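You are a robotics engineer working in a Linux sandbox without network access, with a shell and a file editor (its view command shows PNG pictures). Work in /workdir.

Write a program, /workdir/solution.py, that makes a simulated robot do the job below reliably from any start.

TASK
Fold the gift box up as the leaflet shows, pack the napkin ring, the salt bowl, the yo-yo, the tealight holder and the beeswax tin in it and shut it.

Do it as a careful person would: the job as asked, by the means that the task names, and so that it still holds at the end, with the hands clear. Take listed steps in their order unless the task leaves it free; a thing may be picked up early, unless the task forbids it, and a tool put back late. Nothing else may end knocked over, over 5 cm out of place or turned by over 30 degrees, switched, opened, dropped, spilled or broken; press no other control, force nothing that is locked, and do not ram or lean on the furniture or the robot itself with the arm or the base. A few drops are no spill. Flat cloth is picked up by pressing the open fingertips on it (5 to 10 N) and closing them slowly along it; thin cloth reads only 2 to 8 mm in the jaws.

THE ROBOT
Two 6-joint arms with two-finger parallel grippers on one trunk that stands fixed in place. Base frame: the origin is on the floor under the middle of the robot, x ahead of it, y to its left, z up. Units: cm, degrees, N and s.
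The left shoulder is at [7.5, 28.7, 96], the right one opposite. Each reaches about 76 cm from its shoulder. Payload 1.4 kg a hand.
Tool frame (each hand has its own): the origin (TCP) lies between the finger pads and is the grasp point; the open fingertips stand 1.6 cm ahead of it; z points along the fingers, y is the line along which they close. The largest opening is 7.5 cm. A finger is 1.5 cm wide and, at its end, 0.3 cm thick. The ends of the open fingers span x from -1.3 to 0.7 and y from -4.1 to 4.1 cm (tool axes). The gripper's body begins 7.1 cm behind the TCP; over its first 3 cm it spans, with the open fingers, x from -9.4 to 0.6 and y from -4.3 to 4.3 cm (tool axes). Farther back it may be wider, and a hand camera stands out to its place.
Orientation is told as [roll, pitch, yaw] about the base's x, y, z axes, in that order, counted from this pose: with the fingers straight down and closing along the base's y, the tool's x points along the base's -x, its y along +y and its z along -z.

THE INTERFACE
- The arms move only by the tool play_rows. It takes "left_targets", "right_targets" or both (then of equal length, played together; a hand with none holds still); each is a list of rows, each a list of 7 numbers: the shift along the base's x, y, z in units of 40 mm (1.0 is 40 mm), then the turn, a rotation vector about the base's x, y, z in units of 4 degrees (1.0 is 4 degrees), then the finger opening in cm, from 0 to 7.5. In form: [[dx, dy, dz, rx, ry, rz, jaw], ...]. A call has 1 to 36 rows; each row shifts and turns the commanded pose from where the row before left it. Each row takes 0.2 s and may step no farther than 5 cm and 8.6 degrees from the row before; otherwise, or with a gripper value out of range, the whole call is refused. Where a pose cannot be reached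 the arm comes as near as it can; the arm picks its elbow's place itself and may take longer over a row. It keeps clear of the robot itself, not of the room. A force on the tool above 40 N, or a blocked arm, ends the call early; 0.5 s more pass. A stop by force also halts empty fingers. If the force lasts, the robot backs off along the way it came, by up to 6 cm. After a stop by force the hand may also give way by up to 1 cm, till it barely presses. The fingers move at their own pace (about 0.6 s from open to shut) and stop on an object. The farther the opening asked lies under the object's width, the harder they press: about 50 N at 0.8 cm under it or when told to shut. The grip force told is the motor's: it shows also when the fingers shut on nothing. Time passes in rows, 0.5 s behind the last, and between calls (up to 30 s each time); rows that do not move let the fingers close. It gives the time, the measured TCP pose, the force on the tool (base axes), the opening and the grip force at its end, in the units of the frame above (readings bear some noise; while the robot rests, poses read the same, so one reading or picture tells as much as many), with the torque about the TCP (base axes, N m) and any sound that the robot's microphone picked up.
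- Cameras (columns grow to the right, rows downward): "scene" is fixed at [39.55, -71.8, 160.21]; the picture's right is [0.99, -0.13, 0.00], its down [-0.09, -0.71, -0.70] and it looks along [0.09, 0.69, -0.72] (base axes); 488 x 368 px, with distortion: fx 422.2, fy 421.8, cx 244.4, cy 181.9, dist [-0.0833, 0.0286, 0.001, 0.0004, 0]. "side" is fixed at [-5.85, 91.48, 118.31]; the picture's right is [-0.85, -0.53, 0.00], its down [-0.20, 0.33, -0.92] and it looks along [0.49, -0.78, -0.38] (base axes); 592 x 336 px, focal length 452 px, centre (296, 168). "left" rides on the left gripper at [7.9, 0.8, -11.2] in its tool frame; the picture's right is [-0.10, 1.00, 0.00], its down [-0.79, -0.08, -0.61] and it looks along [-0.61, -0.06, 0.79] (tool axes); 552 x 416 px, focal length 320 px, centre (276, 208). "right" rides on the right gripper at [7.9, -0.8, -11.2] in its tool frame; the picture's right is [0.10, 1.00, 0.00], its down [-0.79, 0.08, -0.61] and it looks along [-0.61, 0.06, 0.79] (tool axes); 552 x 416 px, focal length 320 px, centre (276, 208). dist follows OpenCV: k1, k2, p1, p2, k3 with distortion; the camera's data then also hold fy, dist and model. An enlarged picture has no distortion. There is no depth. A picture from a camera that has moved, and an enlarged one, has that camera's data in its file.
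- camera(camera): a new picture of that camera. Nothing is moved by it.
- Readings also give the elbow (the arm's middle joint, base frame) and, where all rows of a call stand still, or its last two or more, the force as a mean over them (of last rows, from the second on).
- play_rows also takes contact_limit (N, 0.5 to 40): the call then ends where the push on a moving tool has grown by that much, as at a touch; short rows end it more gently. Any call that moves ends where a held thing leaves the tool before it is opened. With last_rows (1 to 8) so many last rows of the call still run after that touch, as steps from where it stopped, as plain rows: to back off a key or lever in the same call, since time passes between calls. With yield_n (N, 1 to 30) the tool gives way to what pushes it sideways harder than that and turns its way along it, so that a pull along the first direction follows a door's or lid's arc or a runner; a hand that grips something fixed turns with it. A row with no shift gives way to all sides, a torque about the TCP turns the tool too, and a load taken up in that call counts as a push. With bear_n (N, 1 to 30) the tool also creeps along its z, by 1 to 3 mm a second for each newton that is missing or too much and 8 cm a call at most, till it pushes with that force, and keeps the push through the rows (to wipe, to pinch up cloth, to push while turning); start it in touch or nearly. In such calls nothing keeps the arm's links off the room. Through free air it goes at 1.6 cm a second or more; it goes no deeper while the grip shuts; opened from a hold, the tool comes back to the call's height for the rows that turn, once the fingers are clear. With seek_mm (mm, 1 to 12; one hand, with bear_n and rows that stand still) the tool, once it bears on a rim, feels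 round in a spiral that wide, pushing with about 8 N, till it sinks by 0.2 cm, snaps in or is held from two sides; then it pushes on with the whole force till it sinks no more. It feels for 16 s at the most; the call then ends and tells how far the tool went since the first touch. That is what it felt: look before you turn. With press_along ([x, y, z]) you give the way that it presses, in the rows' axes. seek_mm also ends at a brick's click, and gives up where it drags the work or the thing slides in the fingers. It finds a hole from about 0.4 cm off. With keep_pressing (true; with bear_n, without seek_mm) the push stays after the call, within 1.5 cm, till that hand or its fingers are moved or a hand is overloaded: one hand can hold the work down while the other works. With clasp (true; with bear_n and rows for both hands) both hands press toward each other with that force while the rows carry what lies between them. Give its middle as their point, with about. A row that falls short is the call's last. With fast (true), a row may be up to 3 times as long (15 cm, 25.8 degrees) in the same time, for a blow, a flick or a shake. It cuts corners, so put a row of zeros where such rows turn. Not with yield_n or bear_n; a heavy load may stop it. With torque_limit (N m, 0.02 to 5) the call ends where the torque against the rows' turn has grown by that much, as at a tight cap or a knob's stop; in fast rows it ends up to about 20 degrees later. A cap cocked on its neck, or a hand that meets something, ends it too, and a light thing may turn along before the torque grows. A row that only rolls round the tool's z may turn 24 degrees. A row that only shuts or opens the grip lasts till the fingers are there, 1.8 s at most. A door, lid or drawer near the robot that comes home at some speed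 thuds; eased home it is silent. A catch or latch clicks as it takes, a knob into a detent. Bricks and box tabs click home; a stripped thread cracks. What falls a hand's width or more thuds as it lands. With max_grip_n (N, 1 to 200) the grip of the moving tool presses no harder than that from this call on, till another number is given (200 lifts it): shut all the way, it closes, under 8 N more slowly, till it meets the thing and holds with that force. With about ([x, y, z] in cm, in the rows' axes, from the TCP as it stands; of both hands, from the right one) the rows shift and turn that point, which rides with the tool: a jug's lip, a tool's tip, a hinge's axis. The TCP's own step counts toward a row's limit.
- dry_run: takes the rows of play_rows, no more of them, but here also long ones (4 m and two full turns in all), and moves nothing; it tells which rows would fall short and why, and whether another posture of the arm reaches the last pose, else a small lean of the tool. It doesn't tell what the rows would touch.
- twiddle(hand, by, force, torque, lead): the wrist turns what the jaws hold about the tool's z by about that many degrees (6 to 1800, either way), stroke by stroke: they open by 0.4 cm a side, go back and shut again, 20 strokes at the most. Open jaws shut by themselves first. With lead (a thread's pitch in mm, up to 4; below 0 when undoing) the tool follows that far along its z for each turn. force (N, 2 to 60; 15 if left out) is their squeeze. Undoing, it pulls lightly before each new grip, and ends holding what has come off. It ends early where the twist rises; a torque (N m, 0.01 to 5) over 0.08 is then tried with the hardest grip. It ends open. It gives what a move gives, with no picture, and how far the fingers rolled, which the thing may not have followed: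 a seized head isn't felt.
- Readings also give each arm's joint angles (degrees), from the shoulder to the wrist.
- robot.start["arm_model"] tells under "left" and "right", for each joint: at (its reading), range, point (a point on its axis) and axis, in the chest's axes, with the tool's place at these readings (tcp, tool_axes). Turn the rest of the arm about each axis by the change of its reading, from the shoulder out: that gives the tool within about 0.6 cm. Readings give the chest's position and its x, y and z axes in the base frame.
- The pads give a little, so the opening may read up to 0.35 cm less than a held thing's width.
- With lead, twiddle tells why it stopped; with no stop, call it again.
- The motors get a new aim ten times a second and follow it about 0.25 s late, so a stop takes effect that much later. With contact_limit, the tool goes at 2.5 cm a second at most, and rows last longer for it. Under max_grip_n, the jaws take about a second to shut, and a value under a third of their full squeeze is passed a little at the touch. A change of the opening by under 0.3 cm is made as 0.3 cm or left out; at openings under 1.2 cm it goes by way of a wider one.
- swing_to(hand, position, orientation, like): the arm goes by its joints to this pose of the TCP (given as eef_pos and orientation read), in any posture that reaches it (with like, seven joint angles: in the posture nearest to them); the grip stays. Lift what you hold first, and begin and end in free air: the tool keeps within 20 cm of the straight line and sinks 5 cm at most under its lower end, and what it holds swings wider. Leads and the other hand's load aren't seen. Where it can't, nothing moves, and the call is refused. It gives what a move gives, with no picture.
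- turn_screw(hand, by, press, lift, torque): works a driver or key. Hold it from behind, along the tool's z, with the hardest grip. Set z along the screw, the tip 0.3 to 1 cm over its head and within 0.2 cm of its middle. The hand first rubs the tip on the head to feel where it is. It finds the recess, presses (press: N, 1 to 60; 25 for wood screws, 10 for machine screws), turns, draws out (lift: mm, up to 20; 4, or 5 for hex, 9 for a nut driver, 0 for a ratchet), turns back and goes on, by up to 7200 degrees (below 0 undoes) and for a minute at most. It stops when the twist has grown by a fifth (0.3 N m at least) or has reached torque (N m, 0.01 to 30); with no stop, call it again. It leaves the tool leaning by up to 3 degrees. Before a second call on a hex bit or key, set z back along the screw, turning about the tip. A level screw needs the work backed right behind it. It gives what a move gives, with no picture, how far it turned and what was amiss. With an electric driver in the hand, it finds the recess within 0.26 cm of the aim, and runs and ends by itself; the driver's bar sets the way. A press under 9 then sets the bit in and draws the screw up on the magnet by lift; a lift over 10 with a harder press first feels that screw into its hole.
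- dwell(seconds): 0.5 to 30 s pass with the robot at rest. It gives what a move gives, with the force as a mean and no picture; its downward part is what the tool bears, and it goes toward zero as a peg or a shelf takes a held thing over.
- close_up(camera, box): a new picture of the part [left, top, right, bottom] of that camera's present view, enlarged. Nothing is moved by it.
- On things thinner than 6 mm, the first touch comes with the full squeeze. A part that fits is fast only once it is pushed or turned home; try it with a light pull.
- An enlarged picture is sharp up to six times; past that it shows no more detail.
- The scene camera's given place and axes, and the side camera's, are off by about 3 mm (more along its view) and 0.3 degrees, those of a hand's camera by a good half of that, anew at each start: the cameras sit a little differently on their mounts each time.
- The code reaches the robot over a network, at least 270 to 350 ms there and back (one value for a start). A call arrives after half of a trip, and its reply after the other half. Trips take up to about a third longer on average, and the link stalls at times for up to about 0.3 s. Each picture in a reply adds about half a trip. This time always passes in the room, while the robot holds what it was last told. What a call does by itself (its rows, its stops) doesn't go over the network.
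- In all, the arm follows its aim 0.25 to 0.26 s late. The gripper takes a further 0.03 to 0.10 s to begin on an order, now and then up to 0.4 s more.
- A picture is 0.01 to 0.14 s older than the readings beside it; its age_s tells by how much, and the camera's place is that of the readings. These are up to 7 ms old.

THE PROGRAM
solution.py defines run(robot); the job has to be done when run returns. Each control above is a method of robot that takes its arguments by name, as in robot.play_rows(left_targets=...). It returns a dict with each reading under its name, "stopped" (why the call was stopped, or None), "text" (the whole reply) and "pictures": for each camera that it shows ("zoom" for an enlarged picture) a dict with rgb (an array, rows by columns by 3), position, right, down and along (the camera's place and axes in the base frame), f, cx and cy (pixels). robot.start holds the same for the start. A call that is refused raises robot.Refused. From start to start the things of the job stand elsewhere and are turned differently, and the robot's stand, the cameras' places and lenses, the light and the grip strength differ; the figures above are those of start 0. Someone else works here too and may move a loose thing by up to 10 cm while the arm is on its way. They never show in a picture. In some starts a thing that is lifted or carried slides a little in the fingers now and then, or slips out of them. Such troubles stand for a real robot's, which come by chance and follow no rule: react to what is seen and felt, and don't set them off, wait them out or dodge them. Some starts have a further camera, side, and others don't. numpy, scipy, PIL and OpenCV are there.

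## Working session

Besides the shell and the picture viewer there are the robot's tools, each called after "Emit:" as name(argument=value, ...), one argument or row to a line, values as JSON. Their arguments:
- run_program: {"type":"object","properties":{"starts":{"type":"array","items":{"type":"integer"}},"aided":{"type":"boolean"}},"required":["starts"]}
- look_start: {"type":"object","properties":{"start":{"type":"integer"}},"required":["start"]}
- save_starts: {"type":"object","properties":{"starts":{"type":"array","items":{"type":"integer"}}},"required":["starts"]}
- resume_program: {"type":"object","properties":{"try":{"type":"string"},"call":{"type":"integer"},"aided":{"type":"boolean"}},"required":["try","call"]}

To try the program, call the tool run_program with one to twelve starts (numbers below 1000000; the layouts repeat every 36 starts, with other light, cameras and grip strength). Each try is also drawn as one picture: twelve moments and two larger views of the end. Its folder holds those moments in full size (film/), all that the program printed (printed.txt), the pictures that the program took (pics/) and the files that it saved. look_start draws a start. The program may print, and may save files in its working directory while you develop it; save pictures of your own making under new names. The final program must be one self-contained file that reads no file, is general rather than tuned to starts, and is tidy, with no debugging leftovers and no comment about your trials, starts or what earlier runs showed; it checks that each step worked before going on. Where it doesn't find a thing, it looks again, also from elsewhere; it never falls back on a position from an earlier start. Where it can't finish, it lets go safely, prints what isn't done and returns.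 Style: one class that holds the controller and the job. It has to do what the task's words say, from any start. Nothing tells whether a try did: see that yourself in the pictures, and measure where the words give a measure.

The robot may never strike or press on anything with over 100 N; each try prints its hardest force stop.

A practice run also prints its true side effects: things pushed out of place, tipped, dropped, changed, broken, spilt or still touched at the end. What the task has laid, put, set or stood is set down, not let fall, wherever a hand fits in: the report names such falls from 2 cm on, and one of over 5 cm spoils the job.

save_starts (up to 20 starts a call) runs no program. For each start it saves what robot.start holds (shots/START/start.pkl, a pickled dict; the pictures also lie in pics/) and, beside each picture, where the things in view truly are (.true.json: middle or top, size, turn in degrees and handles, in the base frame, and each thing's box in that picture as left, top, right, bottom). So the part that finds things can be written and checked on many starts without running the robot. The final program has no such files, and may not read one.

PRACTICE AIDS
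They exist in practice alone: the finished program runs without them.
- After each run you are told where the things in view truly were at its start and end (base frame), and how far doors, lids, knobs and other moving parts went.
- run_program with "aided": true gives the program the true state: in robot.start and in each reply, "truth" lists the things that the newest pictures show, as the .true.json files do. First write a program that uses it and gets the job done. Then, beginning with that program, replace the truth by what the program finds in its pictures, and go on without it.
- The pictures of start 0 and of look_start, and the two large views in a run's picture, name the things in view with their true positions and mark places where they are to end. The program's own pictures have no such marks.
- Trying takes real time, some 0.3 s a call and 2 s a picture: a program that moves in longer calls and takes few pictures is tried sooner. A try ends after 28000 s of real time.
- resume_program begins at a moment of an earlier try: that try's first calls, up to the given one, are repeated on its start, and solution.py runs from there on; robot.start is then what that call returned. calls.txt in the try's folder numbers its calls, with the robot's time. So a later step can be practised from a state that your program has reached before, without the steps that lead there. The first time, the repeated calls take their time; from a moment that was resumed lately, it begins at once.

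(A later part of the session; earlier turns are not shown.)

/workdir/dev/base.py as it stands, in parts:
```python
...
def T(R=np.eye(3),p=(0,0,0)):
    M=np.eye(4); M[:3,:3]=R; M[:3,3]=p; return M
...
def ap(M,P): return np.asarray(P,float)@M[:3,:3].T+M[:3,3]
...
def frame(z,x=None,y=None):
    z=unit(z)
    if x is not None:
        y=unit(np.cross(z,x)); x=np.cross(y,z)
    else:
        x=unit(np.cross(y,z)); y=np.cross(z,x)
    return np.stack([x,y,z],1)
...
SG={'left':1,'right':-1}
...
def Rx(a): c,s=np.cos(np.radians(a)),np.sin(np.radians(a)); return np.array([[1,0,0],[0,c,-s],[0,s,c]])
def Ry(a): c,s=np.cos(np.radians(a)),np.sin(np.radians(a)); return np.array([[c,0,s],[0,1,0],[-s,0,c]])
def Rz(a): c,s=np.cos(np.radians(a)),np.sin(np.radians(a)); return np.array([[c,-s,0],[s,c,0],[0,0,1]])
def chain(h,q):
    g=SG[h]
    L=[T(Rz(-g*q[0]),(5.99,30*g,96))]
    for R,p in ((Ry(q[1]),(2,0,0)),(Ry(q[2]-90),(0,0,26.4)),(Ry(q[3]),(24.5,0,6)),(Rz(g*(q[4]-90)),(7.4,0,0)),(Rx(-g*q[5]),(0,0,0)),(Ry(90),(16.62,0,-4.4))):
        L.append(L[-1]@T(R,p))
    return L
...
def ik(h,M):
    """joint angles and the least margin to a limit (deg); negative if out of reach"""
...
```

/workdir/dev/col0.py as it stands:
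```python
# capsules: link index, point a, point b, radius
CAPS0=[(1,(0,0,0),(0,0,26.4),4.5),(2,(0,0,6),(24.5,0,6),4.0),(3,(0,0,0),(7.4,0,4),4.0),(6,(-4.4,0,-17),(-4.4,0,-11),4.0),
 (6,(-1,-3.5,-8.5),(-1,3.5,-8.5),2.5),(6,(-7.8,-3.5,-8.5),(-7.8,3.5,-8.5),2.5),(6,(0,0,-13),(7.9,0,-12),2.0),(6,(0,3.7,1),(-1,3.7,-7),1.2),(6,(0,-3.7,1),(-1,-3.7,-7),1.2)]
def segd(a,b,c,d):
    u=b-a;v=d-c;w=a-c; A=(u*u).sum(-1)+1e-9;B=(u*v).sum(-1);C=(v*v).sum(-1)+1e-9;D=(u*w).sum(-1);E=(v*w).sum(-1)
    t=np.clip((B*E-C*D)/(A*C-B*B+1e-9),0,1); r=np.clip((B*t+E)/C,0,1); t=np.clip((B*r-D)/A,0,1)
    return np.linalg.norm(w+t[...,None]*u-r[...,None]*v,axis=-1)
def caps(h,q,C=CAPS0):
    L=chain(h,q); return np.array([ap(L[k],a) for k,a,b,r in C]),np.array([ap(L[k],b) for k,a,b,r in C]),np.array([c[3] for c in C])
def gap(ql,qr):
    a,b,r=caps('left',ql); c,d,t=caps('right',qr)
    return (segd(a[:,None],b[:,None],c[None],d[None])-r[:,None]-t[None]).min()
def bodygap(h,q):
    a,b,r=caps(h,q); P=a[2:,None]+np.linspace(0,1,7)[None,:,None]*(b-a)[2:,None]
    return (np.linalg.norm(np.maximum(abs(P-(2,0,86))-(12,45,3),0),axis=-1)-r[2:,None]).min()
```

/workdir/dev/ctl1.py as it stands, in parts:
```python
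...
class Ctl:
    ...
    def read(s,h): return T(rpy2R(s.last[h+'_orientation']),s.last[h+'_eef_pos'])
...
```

View /workdir/start0/pics/000_scene.png

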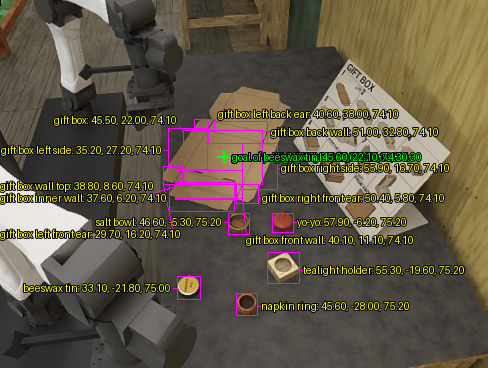

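```bash
cd /workdir && cat dev/vis0.py dev/a9.py dev/e16.py; sed -n '/^def boxpose/,$p' dev/ctl0.py; cat mont.py showtruth.py; ls runs; ls runs/030_start7; python3 showtruth.py 7
```

```text
from scipy.ndimage import map_coordinates, gaussian_filter
HALF=np.array([(3.3,-19.83),(3.5,-20.12),(6.5,-20.12),(6.7,-19.83),(8.58,-19.83),(8.86,-15.25),(8.86,-14.6),(9.25,-14.6),(9.25,-9.95),(9.15,-9.65),(9.15,-9.33),(9.46,-9.33),(9.46,-15.21),(12.83,-15.21),(13.84,-13.19),(13.84,-9.33),(14.03,-9.33),(14.03,9.33),(13.84,9.33),(13.84,13.02),(12.84,15.04),(9.45,15.04),(9.45,9.33),(9.14,9.33),(9.14,14.55),(8.74,14.55),(8.74,15.18),(9.97,15.64),(11.19,16.83),(12.79,19.66),(12.79,30.66),(8.74,32.24),(8.74,32.91),(8.22,32.91),(7.04,36.97)])
SLOT=np.array([(3.21,-9.09),(3.21,-8.68),(6.83,-8.68),(6.83,-9.09)])
def outline(half=None,slot=None,step=0.5,counts=None):
    half=HALF if half is None else half; slot=SLOT if slot is None else slot
    P=[];D=[]
    ref=(np.vstack([HALF,HALF[::-1]*(-1,1)]),SLOT,SLOT[::-1]*(-1,1))
    for poly,p0 in zip((np.vstack([half,half[::-1]*(-1,1)]),slot,slot[::-1]*(-1,1)),ref):
        for a,b,a0,b0 in zip(poly,np.roll(poly,-1,0),p0,np.roll(p0,-1,0)):
            L=np.linalg.norm(b0-a0); n=int(round(L/step))
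            if L<0.45: continue
            for t in (np.arange(n)+0.5)/n: P.append([*(a+t*(b-a)),0.3]); D.append([*unit(b-a),0])
    return np.array(P),np.array(D)
def handmask(h,uv):
    u=uv[:,0] if h=='left' else 552-uv[:,0]; v=uv[:,1]
    top=np.interp(u,[45,52,120,165,186,210,213,275,280,350,352,372,400,490,535,540],[420,310,250,200,162,162,340,340,300,298,146,146,190,258,310,420])
    return (v<top)&(uv[:,0]>3)&(uv[:,0]<549)&(v>3)&(v<412)
def pin(C,P,c):
    p=ap(inv(C),P); return p[:,:2]/np.maximum(p[:,2:],1)*c['f']+(c['cx'],c['cy'])
def edges(g,uv,n,R):
    t=np.arange(-R-1,R+1.01,0.5); X=uv[:,None]+t[None,:,None]*n[:,None]-0.5
    v=map_coordinates(g,[X[...,1],X[...,0]],order=1,mode='nearest'); d=v[:,:-2]-v[:,2:]; t=t[1:-1]
    k=1+np.argmax((d*(1-0.4*np.abs(t)/R))[:,1:-1],1); i=np.arange(len(k)); a,b,c=d[i,k-1],d[i,k],d[i,k+1]
    return t[k]+0.5*np.clip(0.5*(a-c)/np.minimum(a-2*b+c,-1e-6),-1,1),b
def nudge(C,x): return C@T(rv(np.radians(x[3:6])),x[:3])
def fitcam(c,h,C0,radii=(30,20,12,6,3,2)):
    P,D=outline(); rgb=c['rgb'].astype(float); g=gaussian_filter(rgb[...,0]*0.7+rgb[...,1]*0.3,0.7); x=np.zeros(6)
    for R in radii:
        C=nudge(C0,x); uv=pin(C,P,c); t=pin(C,P+0.01*D,c)-uv; t/=np.linalg.norm(t,axis=1)[:,None]; n=np.stack([-t[:,1],t[:,0]],1)
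        off,st=edges(g,uv,n,R); m=uv+off[:,None]*n; ok=handmask(h,uv)&handmask(h,m)&(st>10)
        f=lambda x: np.r_[np.sum((pin(nudge(C0,x),P[ok],c)-m[ok])*n[ok],1),x/[1,1,1,3,3,3]*R/4]
        sol=least_squares(f,x,loss='cauchy',f_scale=R/6); x=sol.x
    r=sol.fun[:-6]; cov=np.linalg.inv(sol.jac.T@sol.jac)
    return nudge(C0,x),dict(ok=ok,m=m,n=n,r=r,sd=np.sqrt(np.diag(cov)),vis=handmask(h,uv).sum(),inl=(abs(r)<0.7).sum())
exec(open('/workdir/dev/base.py').read()); exec(open('/workdir/dev/col0.py').read())
import re
S=[]
for e in pickle.load(open('/workdir/dev/dry2.pkl','rb')):
    m=re.search(r'fall short: row (\d+)',e['text']); k=int(m[1])-1 if m else 35
    if k<7: continue
    Q=[(ik(h,e['M'][k][h])[0]+ik(h,e['M'][k-1][h])[0])/2 for h in SG]
    S.append(([chain(h,q) for h,q in zip(SG,Q)],e['jaw'],bool(m)))
LK=np.array([s[0] for s in S]); JW=np.array([s[1] for s in S]); HIT=np.array([s[2] for s in S])
Bd=[]
for e in pickle.load(open('/workdir/dev/dry1.pkl','rb')):
    m=re.search(r'(left|right) hand would fall short: row (\d+)',e['text'])
    if e['body'] and int(m[2])>7: h=m[1];k=int(m[2])-1; Bd.append((chain(h,(ik(h,e['M'][k][h])[0]+ik(h,e['M'][k-1][h])[0])/2),e['jaw']))
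BL=np.array([b[0] for b in Bd]); BJ=np.array([b[1] for b in Bd])
# link, mirrored in y?, jaw share, a, b, r
C=[(1,0,0,(0,0,0,0,0,26.4,4.5)),(2,0,0,(0,0,6,24.5,0,6,3.5)),(3,0,0,(1,0,0,7.4,0,5,4)),(3,0,0,(0,-2,0,0,2,0,3)),(6,0,0,(-4.4,0,-17,-4.4,0,-11,3.5)),
 (6,0,0,(-1,-3.5,-8.5,-1,3.5,-8.5,2)),(6,0,0,(-7.8,-3.5,-8.5,-7.8,3.5,-8.5,2)),(6,0,0,(0,0,-13,7.9,0,-12,1)),(6,1,.5,(0,0,1,-0.5,0.3,-7,1)),(6,1,.5,(0,0,1,-7,0.3,-7,1))]
x0=np.r_[np.concatenate([c[3] for c in C]),14,89,83].astype(float)
def cp(x,L,jw):
    A=[];B=[];R=[]
    for i,(k,mi,sh,_) in enumerate(C):
        p=x[7*i:7*i+7]
        for g in ((1,-1) if mi else (1,)):
            for out,v in ((A,p[:3]),(B,p[3:6])):
                v=(v+np.outer(jw*sh,(0,1,0)))*(1,g,1); out.append(np.einsum('nij,nj->ni',L[:,k,:3,:3],v)+L[:,k,:3,3])
            R.append(p[6])
    return np.stack(A,1),np.stack(B,1),np.array(R)
def res(x):
    a,b,r=cp(x,LK[:,0],JW); c,d,t=cp(x,LK[:,1],JW)
    g=(segd(a[:,:,None],b[:,:,None],c[:,None],d[:,None])-r[:,None]-t[None]).min((1,2))
    a,b,r=cp(x,BL,BJ); P=a[:,2:,None]+np.linspace(0,1,9)[:,None]*(b-a)[:,2:,None]
    D=np.stack([P[...,0]-x[-3],np.maximum(P[...,2]-x[-2],x[-1]-P[...,2])],-1)
    bg=(np.linalg.norm(np.maximum(D,0),axis=-1)+np.minimum(D.max(-1),0)-r[2:,None]).min((1,2))
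    return np.r_[np.where(HIT,g,np.minimum(g,0)),bg,(x-x0)*0.15]
sol=least_squares(res,x0,loss='soft_l1',f_scale=0.4,max_nfev=40); x=sol.x
for i,c in enumerate(C): print(c[:3],x[7*i:7*i+7].round(1))
print(x[-3:]); n=len(S); print(np.percentile(sol.fun[:n],[1,5,25,50,75,95,99]),np.percentile(sol.fun[n:n+len(Bd)],[1,5,25,50,75,95,99]))
def run(robot):
    s=Ctl(robot,CAL[7]); L=[]; rng=np.random.default_rng(1); s.B=T(p=(38,0,74))
    R={h:frame((0.3,0,-1),x=(-1,0,0)) for h,g in SG.items()}
    home=lambda h: s.pose(R[h],(0,36*SG[h],14))
    def rnd(h,lo,hi):
        g=SG[h]; z=unit(np.r_[rng.normal(0,0.6,2)+(0.2,-0.3*g),-1])
        return T(frame(z,x=Rz(rng.uniform(-120,120))@(-1,g*0.7,0)),rng.uniform(lo,hi))
    for k in range(50):
      h=HANDS[k//25]; o=HANDS[1-k//25]; jaw=(7.5,0)[k%2]
      if k%25==0: s.swing(h,home(h))
      while True:
        W=rnd(o,(30,-5,82),(42,5,90)); q,m=ik(o,s.tocmd(o,W))
        if m>5 and bodygap(o,q)>4 and gap(*[q if g==o else s.q(g) for g in SG])>8:
            try: s.swing(o,W); break
            except robot.Refused: pass
      s.go(**s.aim,jaw={g:jaw for g in HANDS},hold=3); n=0; qo=s.q(o)
      for _ in range(300):
        G=rnd(h,W[:3,3]-(12,12,8),W[:3,3]+(12,12,12)); t0=t1=None
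        for t in np.linspace(0,1.2,25):
            q,m=ik(h,lerp(s.cmd[h],G,t))
            if m<3 or bodygap(h,q)<3: break
            d=gap(*[q if g==h else qo for g in SG])
            if d>5: t0=t
            if d<-3.5: t1=t; break
        if t0 is None or t1 is None: continue
        Ms=[lerp(s.cmd[h],G,t) for t in np.r_[np.linspace(0,t0,7),np.linspace(t0,t1,31)[1:]]]
        r=robot.dry_run(**{h+'_targets':[[*((b[:3,3]-a[:3,3])/4).tolist(),*(np.degrees(lg(b[:3,:3]@a[:3,:3].T))/4).tolist(),jaw] for a,b in zip(Ms,Ms[1:])]})
        L.append(dict(M=[{h:M,o:s.read(o)} for M in Ms[1:]],text=r['text'],jaw=jaw,body=False)); n+=1
        if n==20: break
    pickle.dump(L,open('log.pkl','wb'))
def boxpose(truth):
    d={t['name']:t for t in truth}; c=np.array(d['gift box']['centre'])
    ref={'left side':(-9.15,0),'right side':(9.15,0),'front wall':(0,-9.65),'back wall':(0,9.65)}
    ref2={'left side':(-11.62,0),'right side':(11.62,0),'front wall':(0,-12.12),'back wall':(0,12.11),'inner wall':(0,-17.67),'wall top':(0,-14.92),'left front ear':(-11.6,-12.25),'right front ear':(11.6,-12.25),'left back ear':(-11.6,12.07),'left lid wing':(-10.61,24.03)}
    A=[(0,0)];B=[c[:2]]
    flat=all(abs(t.get('now',0))<1 for t in truth)
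    for k,v in ref.items():
        if 'gift box '+k in d: A.append(v);B.append(d['gift box '+k]['pivot'][:2])
    for k,v in ref2.items():
        if flat and 'gift box '+k in d: A.append(v);B.append(d['gift box '+k]['centre'][:2])
    A=np.array(A)@[1,1j];B=np.array(B)@[1,1j]
    y=np.angle(np.sum((B-B.mean())*np.conj(A-A.mean()))) if len(A)>2 else np.radians(d['gift box']['yaw']); o=B.mean()-A.mean()*np.exp(1j*y)
    return T(Rz(np.degrees(y)),(o.real,o.imag,74.0))
import cv2, numpy as np, sys
import json,os
def rd(f):
    i=cv2.imread(f); j=f[:-4]+'.json'
    if os.path.exists(j) and json.load(open(j))['down'][2]>0: i=i[::-1,::-1].copy()
    return i
def mont(files,out,cols=3,w=None):
    ims=[rd(f) if isinstance(f,str) else f for f in files]
    if w: ims=[cv2.resize(i,(w,int(i.shape[0]*w/i.shape[1])),interpolation=cv2.INTER_AREA) for i in ims]
    H=max(i.shape[0] for i in ims);W=max(i.shape[1] for i in ims)
    rows=(len(ims)+cols-1)//cols
    g=np.zeros((rows*H,cols*W,3),np.uint8)
    for k,i in enumerate(ims):
        i=i.copy()
        if isinstance(files[k],str): cv2.putText(i,files[k].split('/')[-1][:-4],(3,14),0,0.5,(0,255,255),1)
        g[k//cols*H:k//cols*H+i.shape[0],k%cols*W:k%cols*W+i.shape[1]]=i
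    cv2.imwrite(out,g)
if __name__=='__main__':
    mont(sys.argv[3:],'pics/m.png',int(sys.argv[1]),int(sys.argv[2]) or None)
import json,glob,sys,pickle
for s in map(int,sys.argv[1:]):
    d={}
    for f in glob.glob(f'shots/{s}/pics/*.true.json'):
        for t in json.load(open(f))['things']:
            t.pop('box',None); d[t['name']]=t
    print('=====',s)
    for k,t in d.items(): print(t)
003_start0
004_start0
005_start0
006_start1
006_start7
007_start7
008_start7
009_start7
010_start7
011_start7
012_start7
013_start7
014_start7
015_start7
016_start7
017_start7
018_start7
019_start7
020_start7
021_start7
022_start7
023_start7
024_start7
025_start7
026_start1
026_start7
027_start7
028_start7
029_start7
030_start7
031_start7
032_start7
033_start7
034_start7
035_start7
calls.txt
film
film.png
log.txt
pics
printed.txt
solution.py
===== 7
{'name': 'gift box', 'centre': [42.7, 7.7, 74.1], 'size': [18.3, 19.3, 0.3], 'yaw': 23.0, 'tilt': 0, 'foot_top_z': [74.0, 74.3]}
{'name': 'napkin ring', 'centre': [27.1, -15.5, 75.2], 'size': [4.6, 4.4, 2.4], 'yaw': 51.0, 'tilt': 0, 'foot_top_z': [74.0, 76.4]}
{'name': 'gift box inside', 'top': [42.7, 7.9, 74.3], 'size': [15.6, 15.6], 'yaw': 23.0}
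{'name': 'salt bowl', 'centre': [35.4, -21.7, 75.2], 'size': [5.4, 5.1, 2.3], 'yaw': -157.0, 'tilt': 0, 'foot_top_z': [74.0, 76.3]}
{'name': 'yo-yo', 'centre': [56.1, -23.1, 75.2], 'size': [5.2, 5.2, 2.4], 'yaw': 11.0, 'tilt': 0, 'foot_top_z': [74.0, 76.4]}
{'name': 'tealight holder', 'centre': [25.9, -23.5, 75.2], 'size': [5.4, 5.4, 2.4], 'yaw': -94.0, 'tilt': 0, 'foot_top_z': [74.0, 76.4]}
{'name': 'beeswax tin', 'centre': [42.2, -41.3, 75.0], 'size': [5.0, 5.0, 2.0], 'yaw': 75.0, 'tilt': 0, 'foot_top_z': [74.0, 76.0]}
{'name': 'gift box left side', 'centre': [32.1, 3.1, 74.1], 'moves': 'turns', 'axis': [-0.4, 0.92, 0.0], 'pivot': [34.3, 4.1, 74.1], 'now': 0.0, 'shut_open': [90.0, 0.0]}
{'name': 'gift box left front ear', 'centre': [37.0, -8.1, 74.1], 'handles': [[38.8, -9.8, 74.1]], 'moves': 'turns', 'axis': [-0.92, -0.4, 0.0], 'pivot': [35.7, -5.5, 74.1], 'now': -0.0, 'shut_open': [90.0, 0.0]}
{'name': 'gift box left back ear', 'centre': [27.3, 14.2, 74.1], 'handles': [[27.4, 16.5, 74.1]], 'moves': 'turns', 'axis': [0.92, 0.4, 0.0], 'pivot': [28.3, 11.6, 74.1], 'now': 0.0, 'shut_open': [90.0, 0.0]}
{'name': 'gift box front wall', 'centre': [47.6, -3.4, 74.1], 'moves': 'turns', 'axis': [-0.92, -0.4, 0.0], 'pivot': [46.6, -1.2, 74.1], 'now': -0.0, 'shut_open': [90.0, 0.0]}
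{'name': 'gift box back wall', 'centre': [37.9, 18.8, 74.1], 'moves': 'turns', 'axis': [0.92, 0.4, 0.0], 'pivot': [38.9, 16.6, 74.1], 'now': -0.0, 'shut_open': [90.0, 0.0]}
{'name': 'gift box wall top', 'centre': [48.7, -6.0, 74.1], 'moves': 'turns', 'axis': [-0.92, -0.4, 0.0], 'pivot': [48.5, -5.7, 74.1], 'now': -0.0, 'shut_open': [90.0, 0.0]}
{'name': 'gift box inner wall', 'centre': [49.8, -8.5, 74.1], 'handles': [[50.4, -10.0, 74.1]], 'moves': 'turns', 'axis': [-0.92, -0.4, 0.0], 'pivot': [48.8, -6.3, 74.1], 'now': 0.0, 'shut_open': [90.0, 0.0]}
{'name': 'gift box left lid wing', 'centre': [23.5, 25.6, 74.1], 'handles': [[21.8, 26.1, 74.1]], 'moves': 'turns', 'axis': [-0.4, 0.92, 0.0], 'pivot': [25.3, 26.0, 74.1], 'now': 0.0, 'shut_open': [90.0, 0.0]}
{'name': 'gift box right side', 'centre': [53.4, 12.3, 74.1], 'moves': 'turns', 'axis': [0.4, -0.92, 0.0], 'pivot': [51.1, 11.3, 74.1], 'now': 0.0, 'shut_open': [90.0, 0.0]}
```

```bash
cd /workdir && ls pics runs/003_start0/pics runs/004_start0/pics runs/005_start0/pics; cat runs/030_start7/printed.txt | head -20
```

```text
pics:
grid0.png
grid1.png
grid2.png
leaf.png
m.png

runs/003_start0/pics:
000_left.json
000_left.png
000_right.json
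000_right.png
000_scene.json
000_scene.png
000_side.json
000_side.png
001_zoom.json
001_zoom.png
002_zoom.json
002_zoom.png
003_zoom.json
003_zoom.png

runs/004_start0/pics:
000_left.json
000_left.png
000_right.json
000_right.png
000_scene.json
000_scene.png
000_side.json
000_side.png
001_zoom.json
001_zoom.png
002_zoom.json
002_zoom.png
003_zoom.json
003_zoom.png
004_zoom.json
004_zoom.png
005_zoom.json
005_zoom.png
006_zoom.json
006_zoom.png
007_zoom.json
007_zoom.png
008_zoom.json
008_zoom.png
009_zoom.json
009_zoom.png
010_zoom.json
010_zoom.png
011_zoom.json
011_zoom.png

runs/005_start0/pics:
000_left.json
000_left.png
000_right.json
000_right.png
000_scene.json
000_scene.png
000_side.json
000_side.png
001_zoom.json
001_zoom.png
002_zoom.json
002_zoom.png
003_zoom.json
003_zoom.png
005_zoom.json
005_zoom.png
007_zoom.json
007_zoom.png
010_zoom.json
010_zoom.png
011_zoom.json
011_zoom.png
013_zoom.json
013_zoom.png
014_zoom.json
014_zoom.png
017_zoom.json
017_zoom.png
018_zoom.json
018_zoom.png
020_zoom.json
020_zoom.png
```

View /workdir/pics/leaf.png

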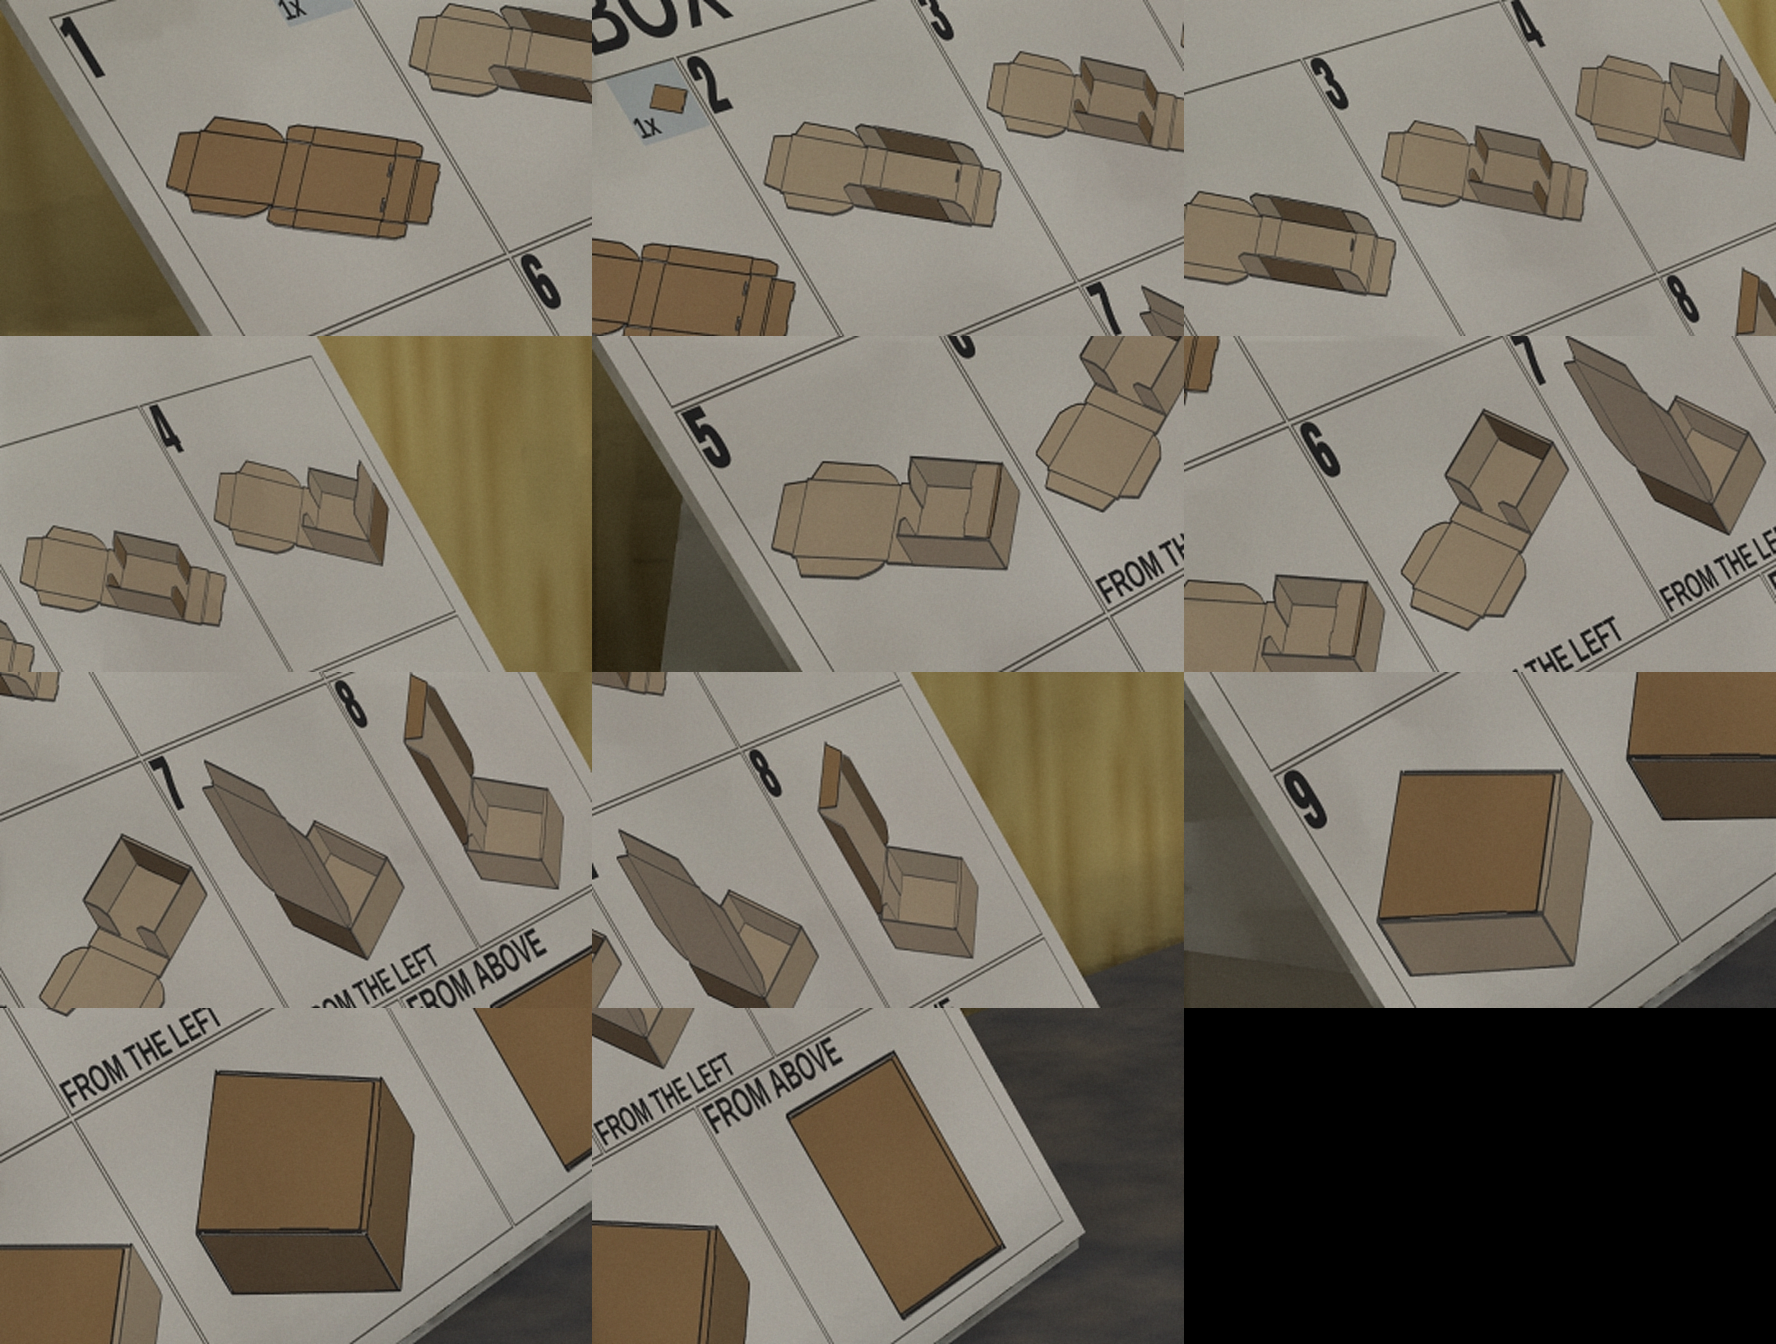

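View /workdir/runs/030_start7/film.png

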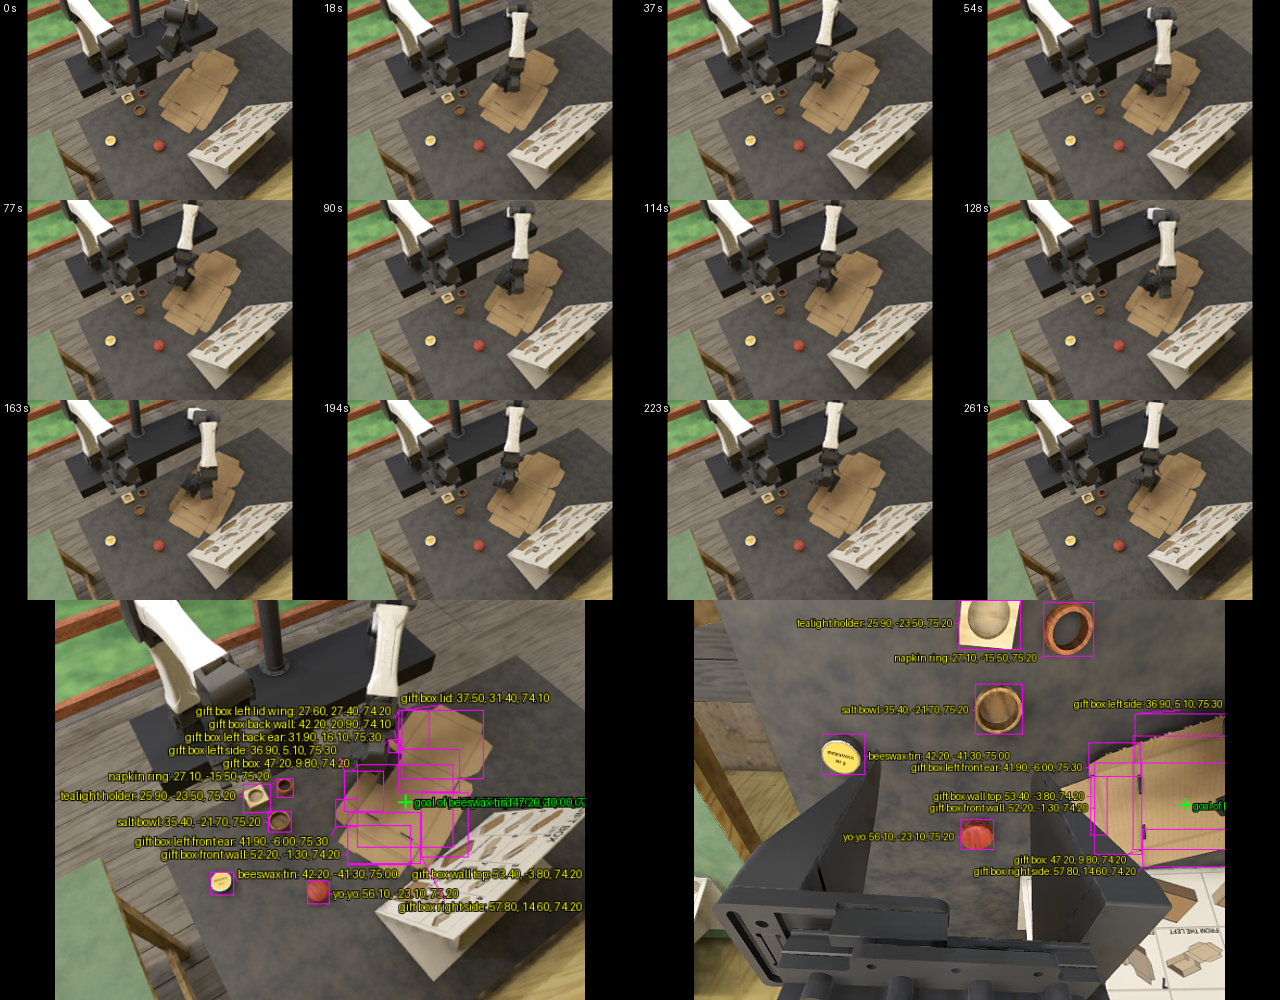

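```bash
cd /workdir && sed -e 's/^sol=least_squares(res,x0,/w=np.r_[np.tile([2,2,2,2,2,2,9],len(C)),9,9,9]; lo=x0-w; lo[6:-3:7]=0.2; w[56:59]=w[63:66]=0.5; lo[56:59]=x0[56:59]-.5; lo[63:66]=x0[63:66]-.5\nsol=least_squares(res,x0,bounds=(lo,x0+w),/' -e 's/(x-x0)\*0.15/(x-x0)*0.3/' dev/a9.py > dev/a9b.py && time python3 dev/a9b.py
```

```text
(1, 0, 0) [-0.3 -0.1  0.  -0.1  0.8 28.2  7.4]
(2, 0, 0) [-0.   0.2  6.6 25.9 -0.5  7.5  3.7]
(3, 0, 0) [-1.  -0.2  2.   7.3  0.   7.   3.2]
(3, 0, 0) [-0.1 -1.2  0.6  1.9  1.   0.3  3.9]
(6, 0, 0) [ -4.6  -1.5 -16.8  -4.5   0.4 -13.    1.9]
(6, 0, 0) [-0.3 -4.9 -9.1 -1.7  4.7 -8.8  0.2]
(6, 0, 0) [-8.8 -4.7 -8.4 -9.3  4.5 -8.9  0.2]
(6, 0, 0) [ -1.2   0.  -13.8   9.8   0.1 -10.9   0.3]
(6, 1, 0.5) [-0.  -0.5  0.6  0.6  2.3 -5.8  0.2]
(6, 1, 0.5) [-0.  -0.   1.  -9.   2.3 -5.7  0.2]
[16.31 86.24 79.4 ]
[-1.55 -0.71 -0.26  0.    0.26  0.87  1.44] [-0.94 -0.62 -0.28 -0.05  0.19  4.47  6.29]
real	1m7.584s
user	1m0.706s
sys	0m10.714s
```

```bash
cd /workdir && python3 mont.py 3 560 start0/pics/000_side.png runs/005_start0/pics/001_zoom.png runs/005_start0/pics/002_zoom.png runs/005_start0/pics/005_zoom.png runs/005_start0/pics/010_zoom.png runs/005_start0/pics/013_zoom.png
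```

```text
(no output)
```

View /workdir/pics/m.png

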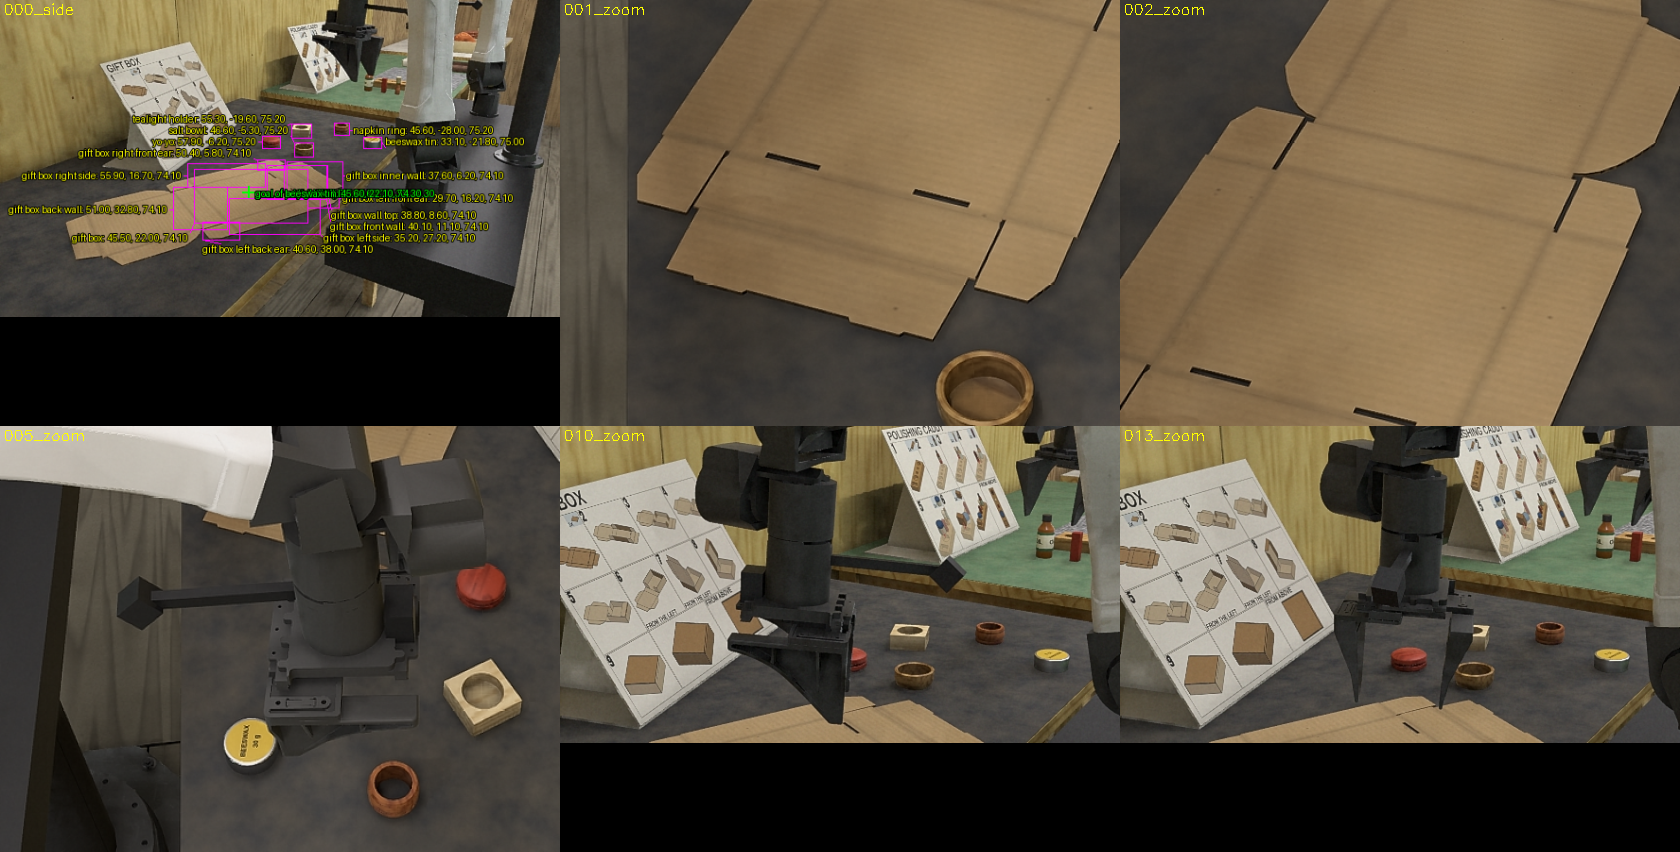

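```bash
cd /workdir && cat > dev/col1.py <<'E'
CAPS=[(1,(0,0,0),(0,0.4,28.2),7.4),(2,(0,0,6.6),(25.9,0,7.5),3.7),(3,(-1,0,2),(7.3,0,7),3.2),(3,(0.9,-1.1,0.5),(0.9,1.1,0.5),4.0),(6,(-4.5,0,-16.8),(-4.5,0,-13),2.6),
 (6,(-0.5,-4.8,-9),(-0.5,4.8,-9),0.5),(6,(-9,-4.6,-8.6),(-9,4.6,-8.6),0.3),(6,(-1.2,0,-13.8),(9.5,0,-11.2),0.6)]
def segd(a,b,c,d):
    u=b-a;v=d-c;w=a-c; A=(u*u).sum(-1)+1e-9;B=(u*v).sum(-1);C=(v*v).sum(-1)+1e-9;D=(u*w).sum(-1);E=(v*w).sum(-1)
    t=np.clip((B*E-C*D)/(A*C-B*B+1e-9),0,1); r=np.clip((B*t+E)/C,0,1); t=np.clip((B*r-D)/A,0,1)
    return np.linalg.norm(w+t[...,None]*u-r[...,None]*v,axis=-1)
def caps(h,q,w=7.5):
    C=CAPS+[(6,(0,g*w/2,1),(x,g*(w/2+2.3),-5.8),0.2) for g in (1,-1) for x in (0.6,-9)]
    L=chain(h,q); return np.array([ap(L[k],a) for k,a,b,r in C]),np.array([ap(L[k],b) for k,a,b,r in C]),np.array([c[3] for c in C])
def gap(ql,qr,wl=7.5,wr=7.5):
    a,b,r=caps('left',ql,wl); c,d,t=caps('right',qr,wr)
    return (segd(a[:,None],b[:,None],c[None],d[None])-r[:,None]-t[None]).min()
def bodygap(h,q,w=7.5):
    a,b,r=caps(h,q,w); P=a[2:,None]+np.linspace(0,1,9)[None,:,None]*(b-a)[2:,None]
    D=np.stack([P[...,0]-16.3,np.maximum(P[...,2]-86.3,79.4-P[...,2])],-1)
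    d=np.linalg.norm(np.maximum(D,0),axis=-1)+np.minimum(D.max(-1),0)
    return (d-r[2:,None]).min()
def tablegap(h,q,w=7.5):
    a,b,r=caps(h,q,w); return min((b[:,2]-r).min(),(a[:8,2]-r[:8]).min())-74
E
cat > dev/b1.py <<'E'
exec(open('/workdir/dev/base.py').read()); exec(open('/workdir/dev/col1.py').read())
import sys
x,y,yaw=map(float,sys.argv[1:4]); B=T(Rz(yaw),(x,y,74))
HG={'LS':(0,(-9.15,0)),'RS':(180,(9.15,0)),'IW':(90,(0,-15)),'FW':(90,(0,-9.65)),'LW':(0,(-8.7,25)),'RW':(180,(8.7,25)),'FL':(-90,(0,32.9))}
for n,(a,p) in HG.items():
    H=B@T(Rz(a),(*p,0))
    for h in SG:
        for fl in (1,-1):
            out=[]
            for pitch in (-40,-20,0,20,40):
                ok=[]
                for roll in range(-40,71,5):
                    R=Ry(roll)@Rx(pitch)@frame((0,0,-1),y=(fl,0,0)); M=H@T(R,np.array((1,0,0.3))-R@(0,fl*1,1.65)); q,m=ik(h,M)
                    if m>5 and bodygap(h,q)>1 and tablegap(h,q,2)>0.5: ok.append(roll)
                out.append('%4d..%3d'%(min(ok),max(ok)) if ok else '    -    ')
            print(n,h[0],'%2d'%fl,*out)
E
python3 dev/b1.py 47.2 9.8 24 | head -4; echo; python3 dev/b1.py 38 5 0; echo;  python3 dev/b1.py 42 0 -20
```

```text
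LS l  1  -40.. 60  -40.. 50  -40.. 30  -35..  0     -    
LS l -1     -         -         -         -         -    
LS r  1     -         -      -40.. 10  -35.. 15     -    
LS r -1     -      -35..-10  -40..  0  -40.. 10  -40.. 15

LS l  1  -30.. 60  -30.. 50  -30.. 35  -35.. 20     -    
LS l -1     -       40.. 50   45.. 45     -         -    
LS r  1     -         -         -         -         -    
LS r -1     -      -35.. -5  -30.. 25  -30.. 45  -30.. 60
RS l  1     -         -       60.. 65  -25.. 50     -    
RS l -1     -       15.. 50   -5.. 65  -15.. 65  -25.. 60
RS r  1  -15.. 60    0.. 65   15.. 65     -         -    
RS r -1     -         -         -         -         -    
IW l  1  -25.. 60  -10.. 65    5.. 65   35.. 50     -    
IW l -1     -         -         -         -         -    
IW r  1  -40.. 60  -40.. 50  -40.. 35  -35.. 10     -    
IW r -1     -         -         -         -         -    
FW l  1  -35.. 60  -20.. 65   -5.. 65   20.. 50     -    
FW l -1     -         -         -         -         -    
FW r  1  -40.. 55  -40.. 40  -40.. 25  -35..  0     -    
FW r -1     -         -         -         -         -    
LW l  1   10.. 45  -25.. 45  -25.. 45  -35.. 50     -    
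LW l -1     -      -35.. 50  -25.. 45  -25.. 45   10.. 45
LW r  1     -         -         -         -         -    
LW r -1     -         -         -         -      -35..  0
RW l  1  -15.. 60  -20.. 60  -20.. 60  -20.. 50     -    
RW l -1     -      -20.. 50  -20.. 60  -20.. 60  -15.. 60
RW r  1   50.. 60     -         -         -         -    
RW r -1     -         -         -         -         -    
FL l  1     -         -         -         -         -    
FL l -1     -      -30.. 50  -40.. 65  -40.. 65  -40.. 60
FL r  1     -         -       65.. 65     -         -    
FL r -1     -         -         -         -       60.. 60

LS l  1  -40.. 35  -40.. 30  -40.. 25  -35.. 15     -    
LS l -1     -      -35.. 35  -40.. 30   20.. 20     -    
LS r  1     -         -         -         -         -    
LS r -1     -         -      -40.. 25  -40.. 55  -35.. 60
RS l  1     -       15.. 65    5.. 65    5.. 50     -    
RS l -1     -       25.. 50   15.. 65    5.. 65    5.. 60
RS r  1  -35.. 60  -10.. 65   15.. 65     -         -    
RS r -1     -         -         -         -         -    
IW l  1  -30.. 60   -5.. 65   25.. 65     -         -    
IW l -1     -         -         -         -         -    
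IW r  1  -40.. 55  -40.. 45  -40.. 35  -35.. 20     -    
IW r -1     -       25.. 50   40.. 40     -         -    
FW l  1  -40.. 60  -20.. 65   15.. 65     -         -    
FW l -1     -         -         -         -         -    
FW r  1  -40.. 45  -40.. 35  -40.. 25  -35.. 10     -    
FW r -1     -       10.. 40   30.. 30     -         -    
LW l  1     -      -25.. 25  -40.. 30  -35.. 30     -    
LW l -1     -      -35.. 20  -40.. 25  -40.. 30  -40.. 30
LW r  1     -         -         -         -         -    
LW r -1     -         -         -         -      -40..-25
RW l  1    5.. 60    5.. 65    5.. 65   15.. 50     -    
RW l -1     -        5.. 50    5.. 65    5.. 65     -    
RW r  1     -         -         -         -         -    
RW r -1     -         -         -         -         -    
FL l  1     -         -         -         -         -    
FL l -1     -         -       -5.. 65  -40.. 65  -40.. 60
FL r  1     -         -         -         -         -    
FL r -1     -         -         -         -         -    
```

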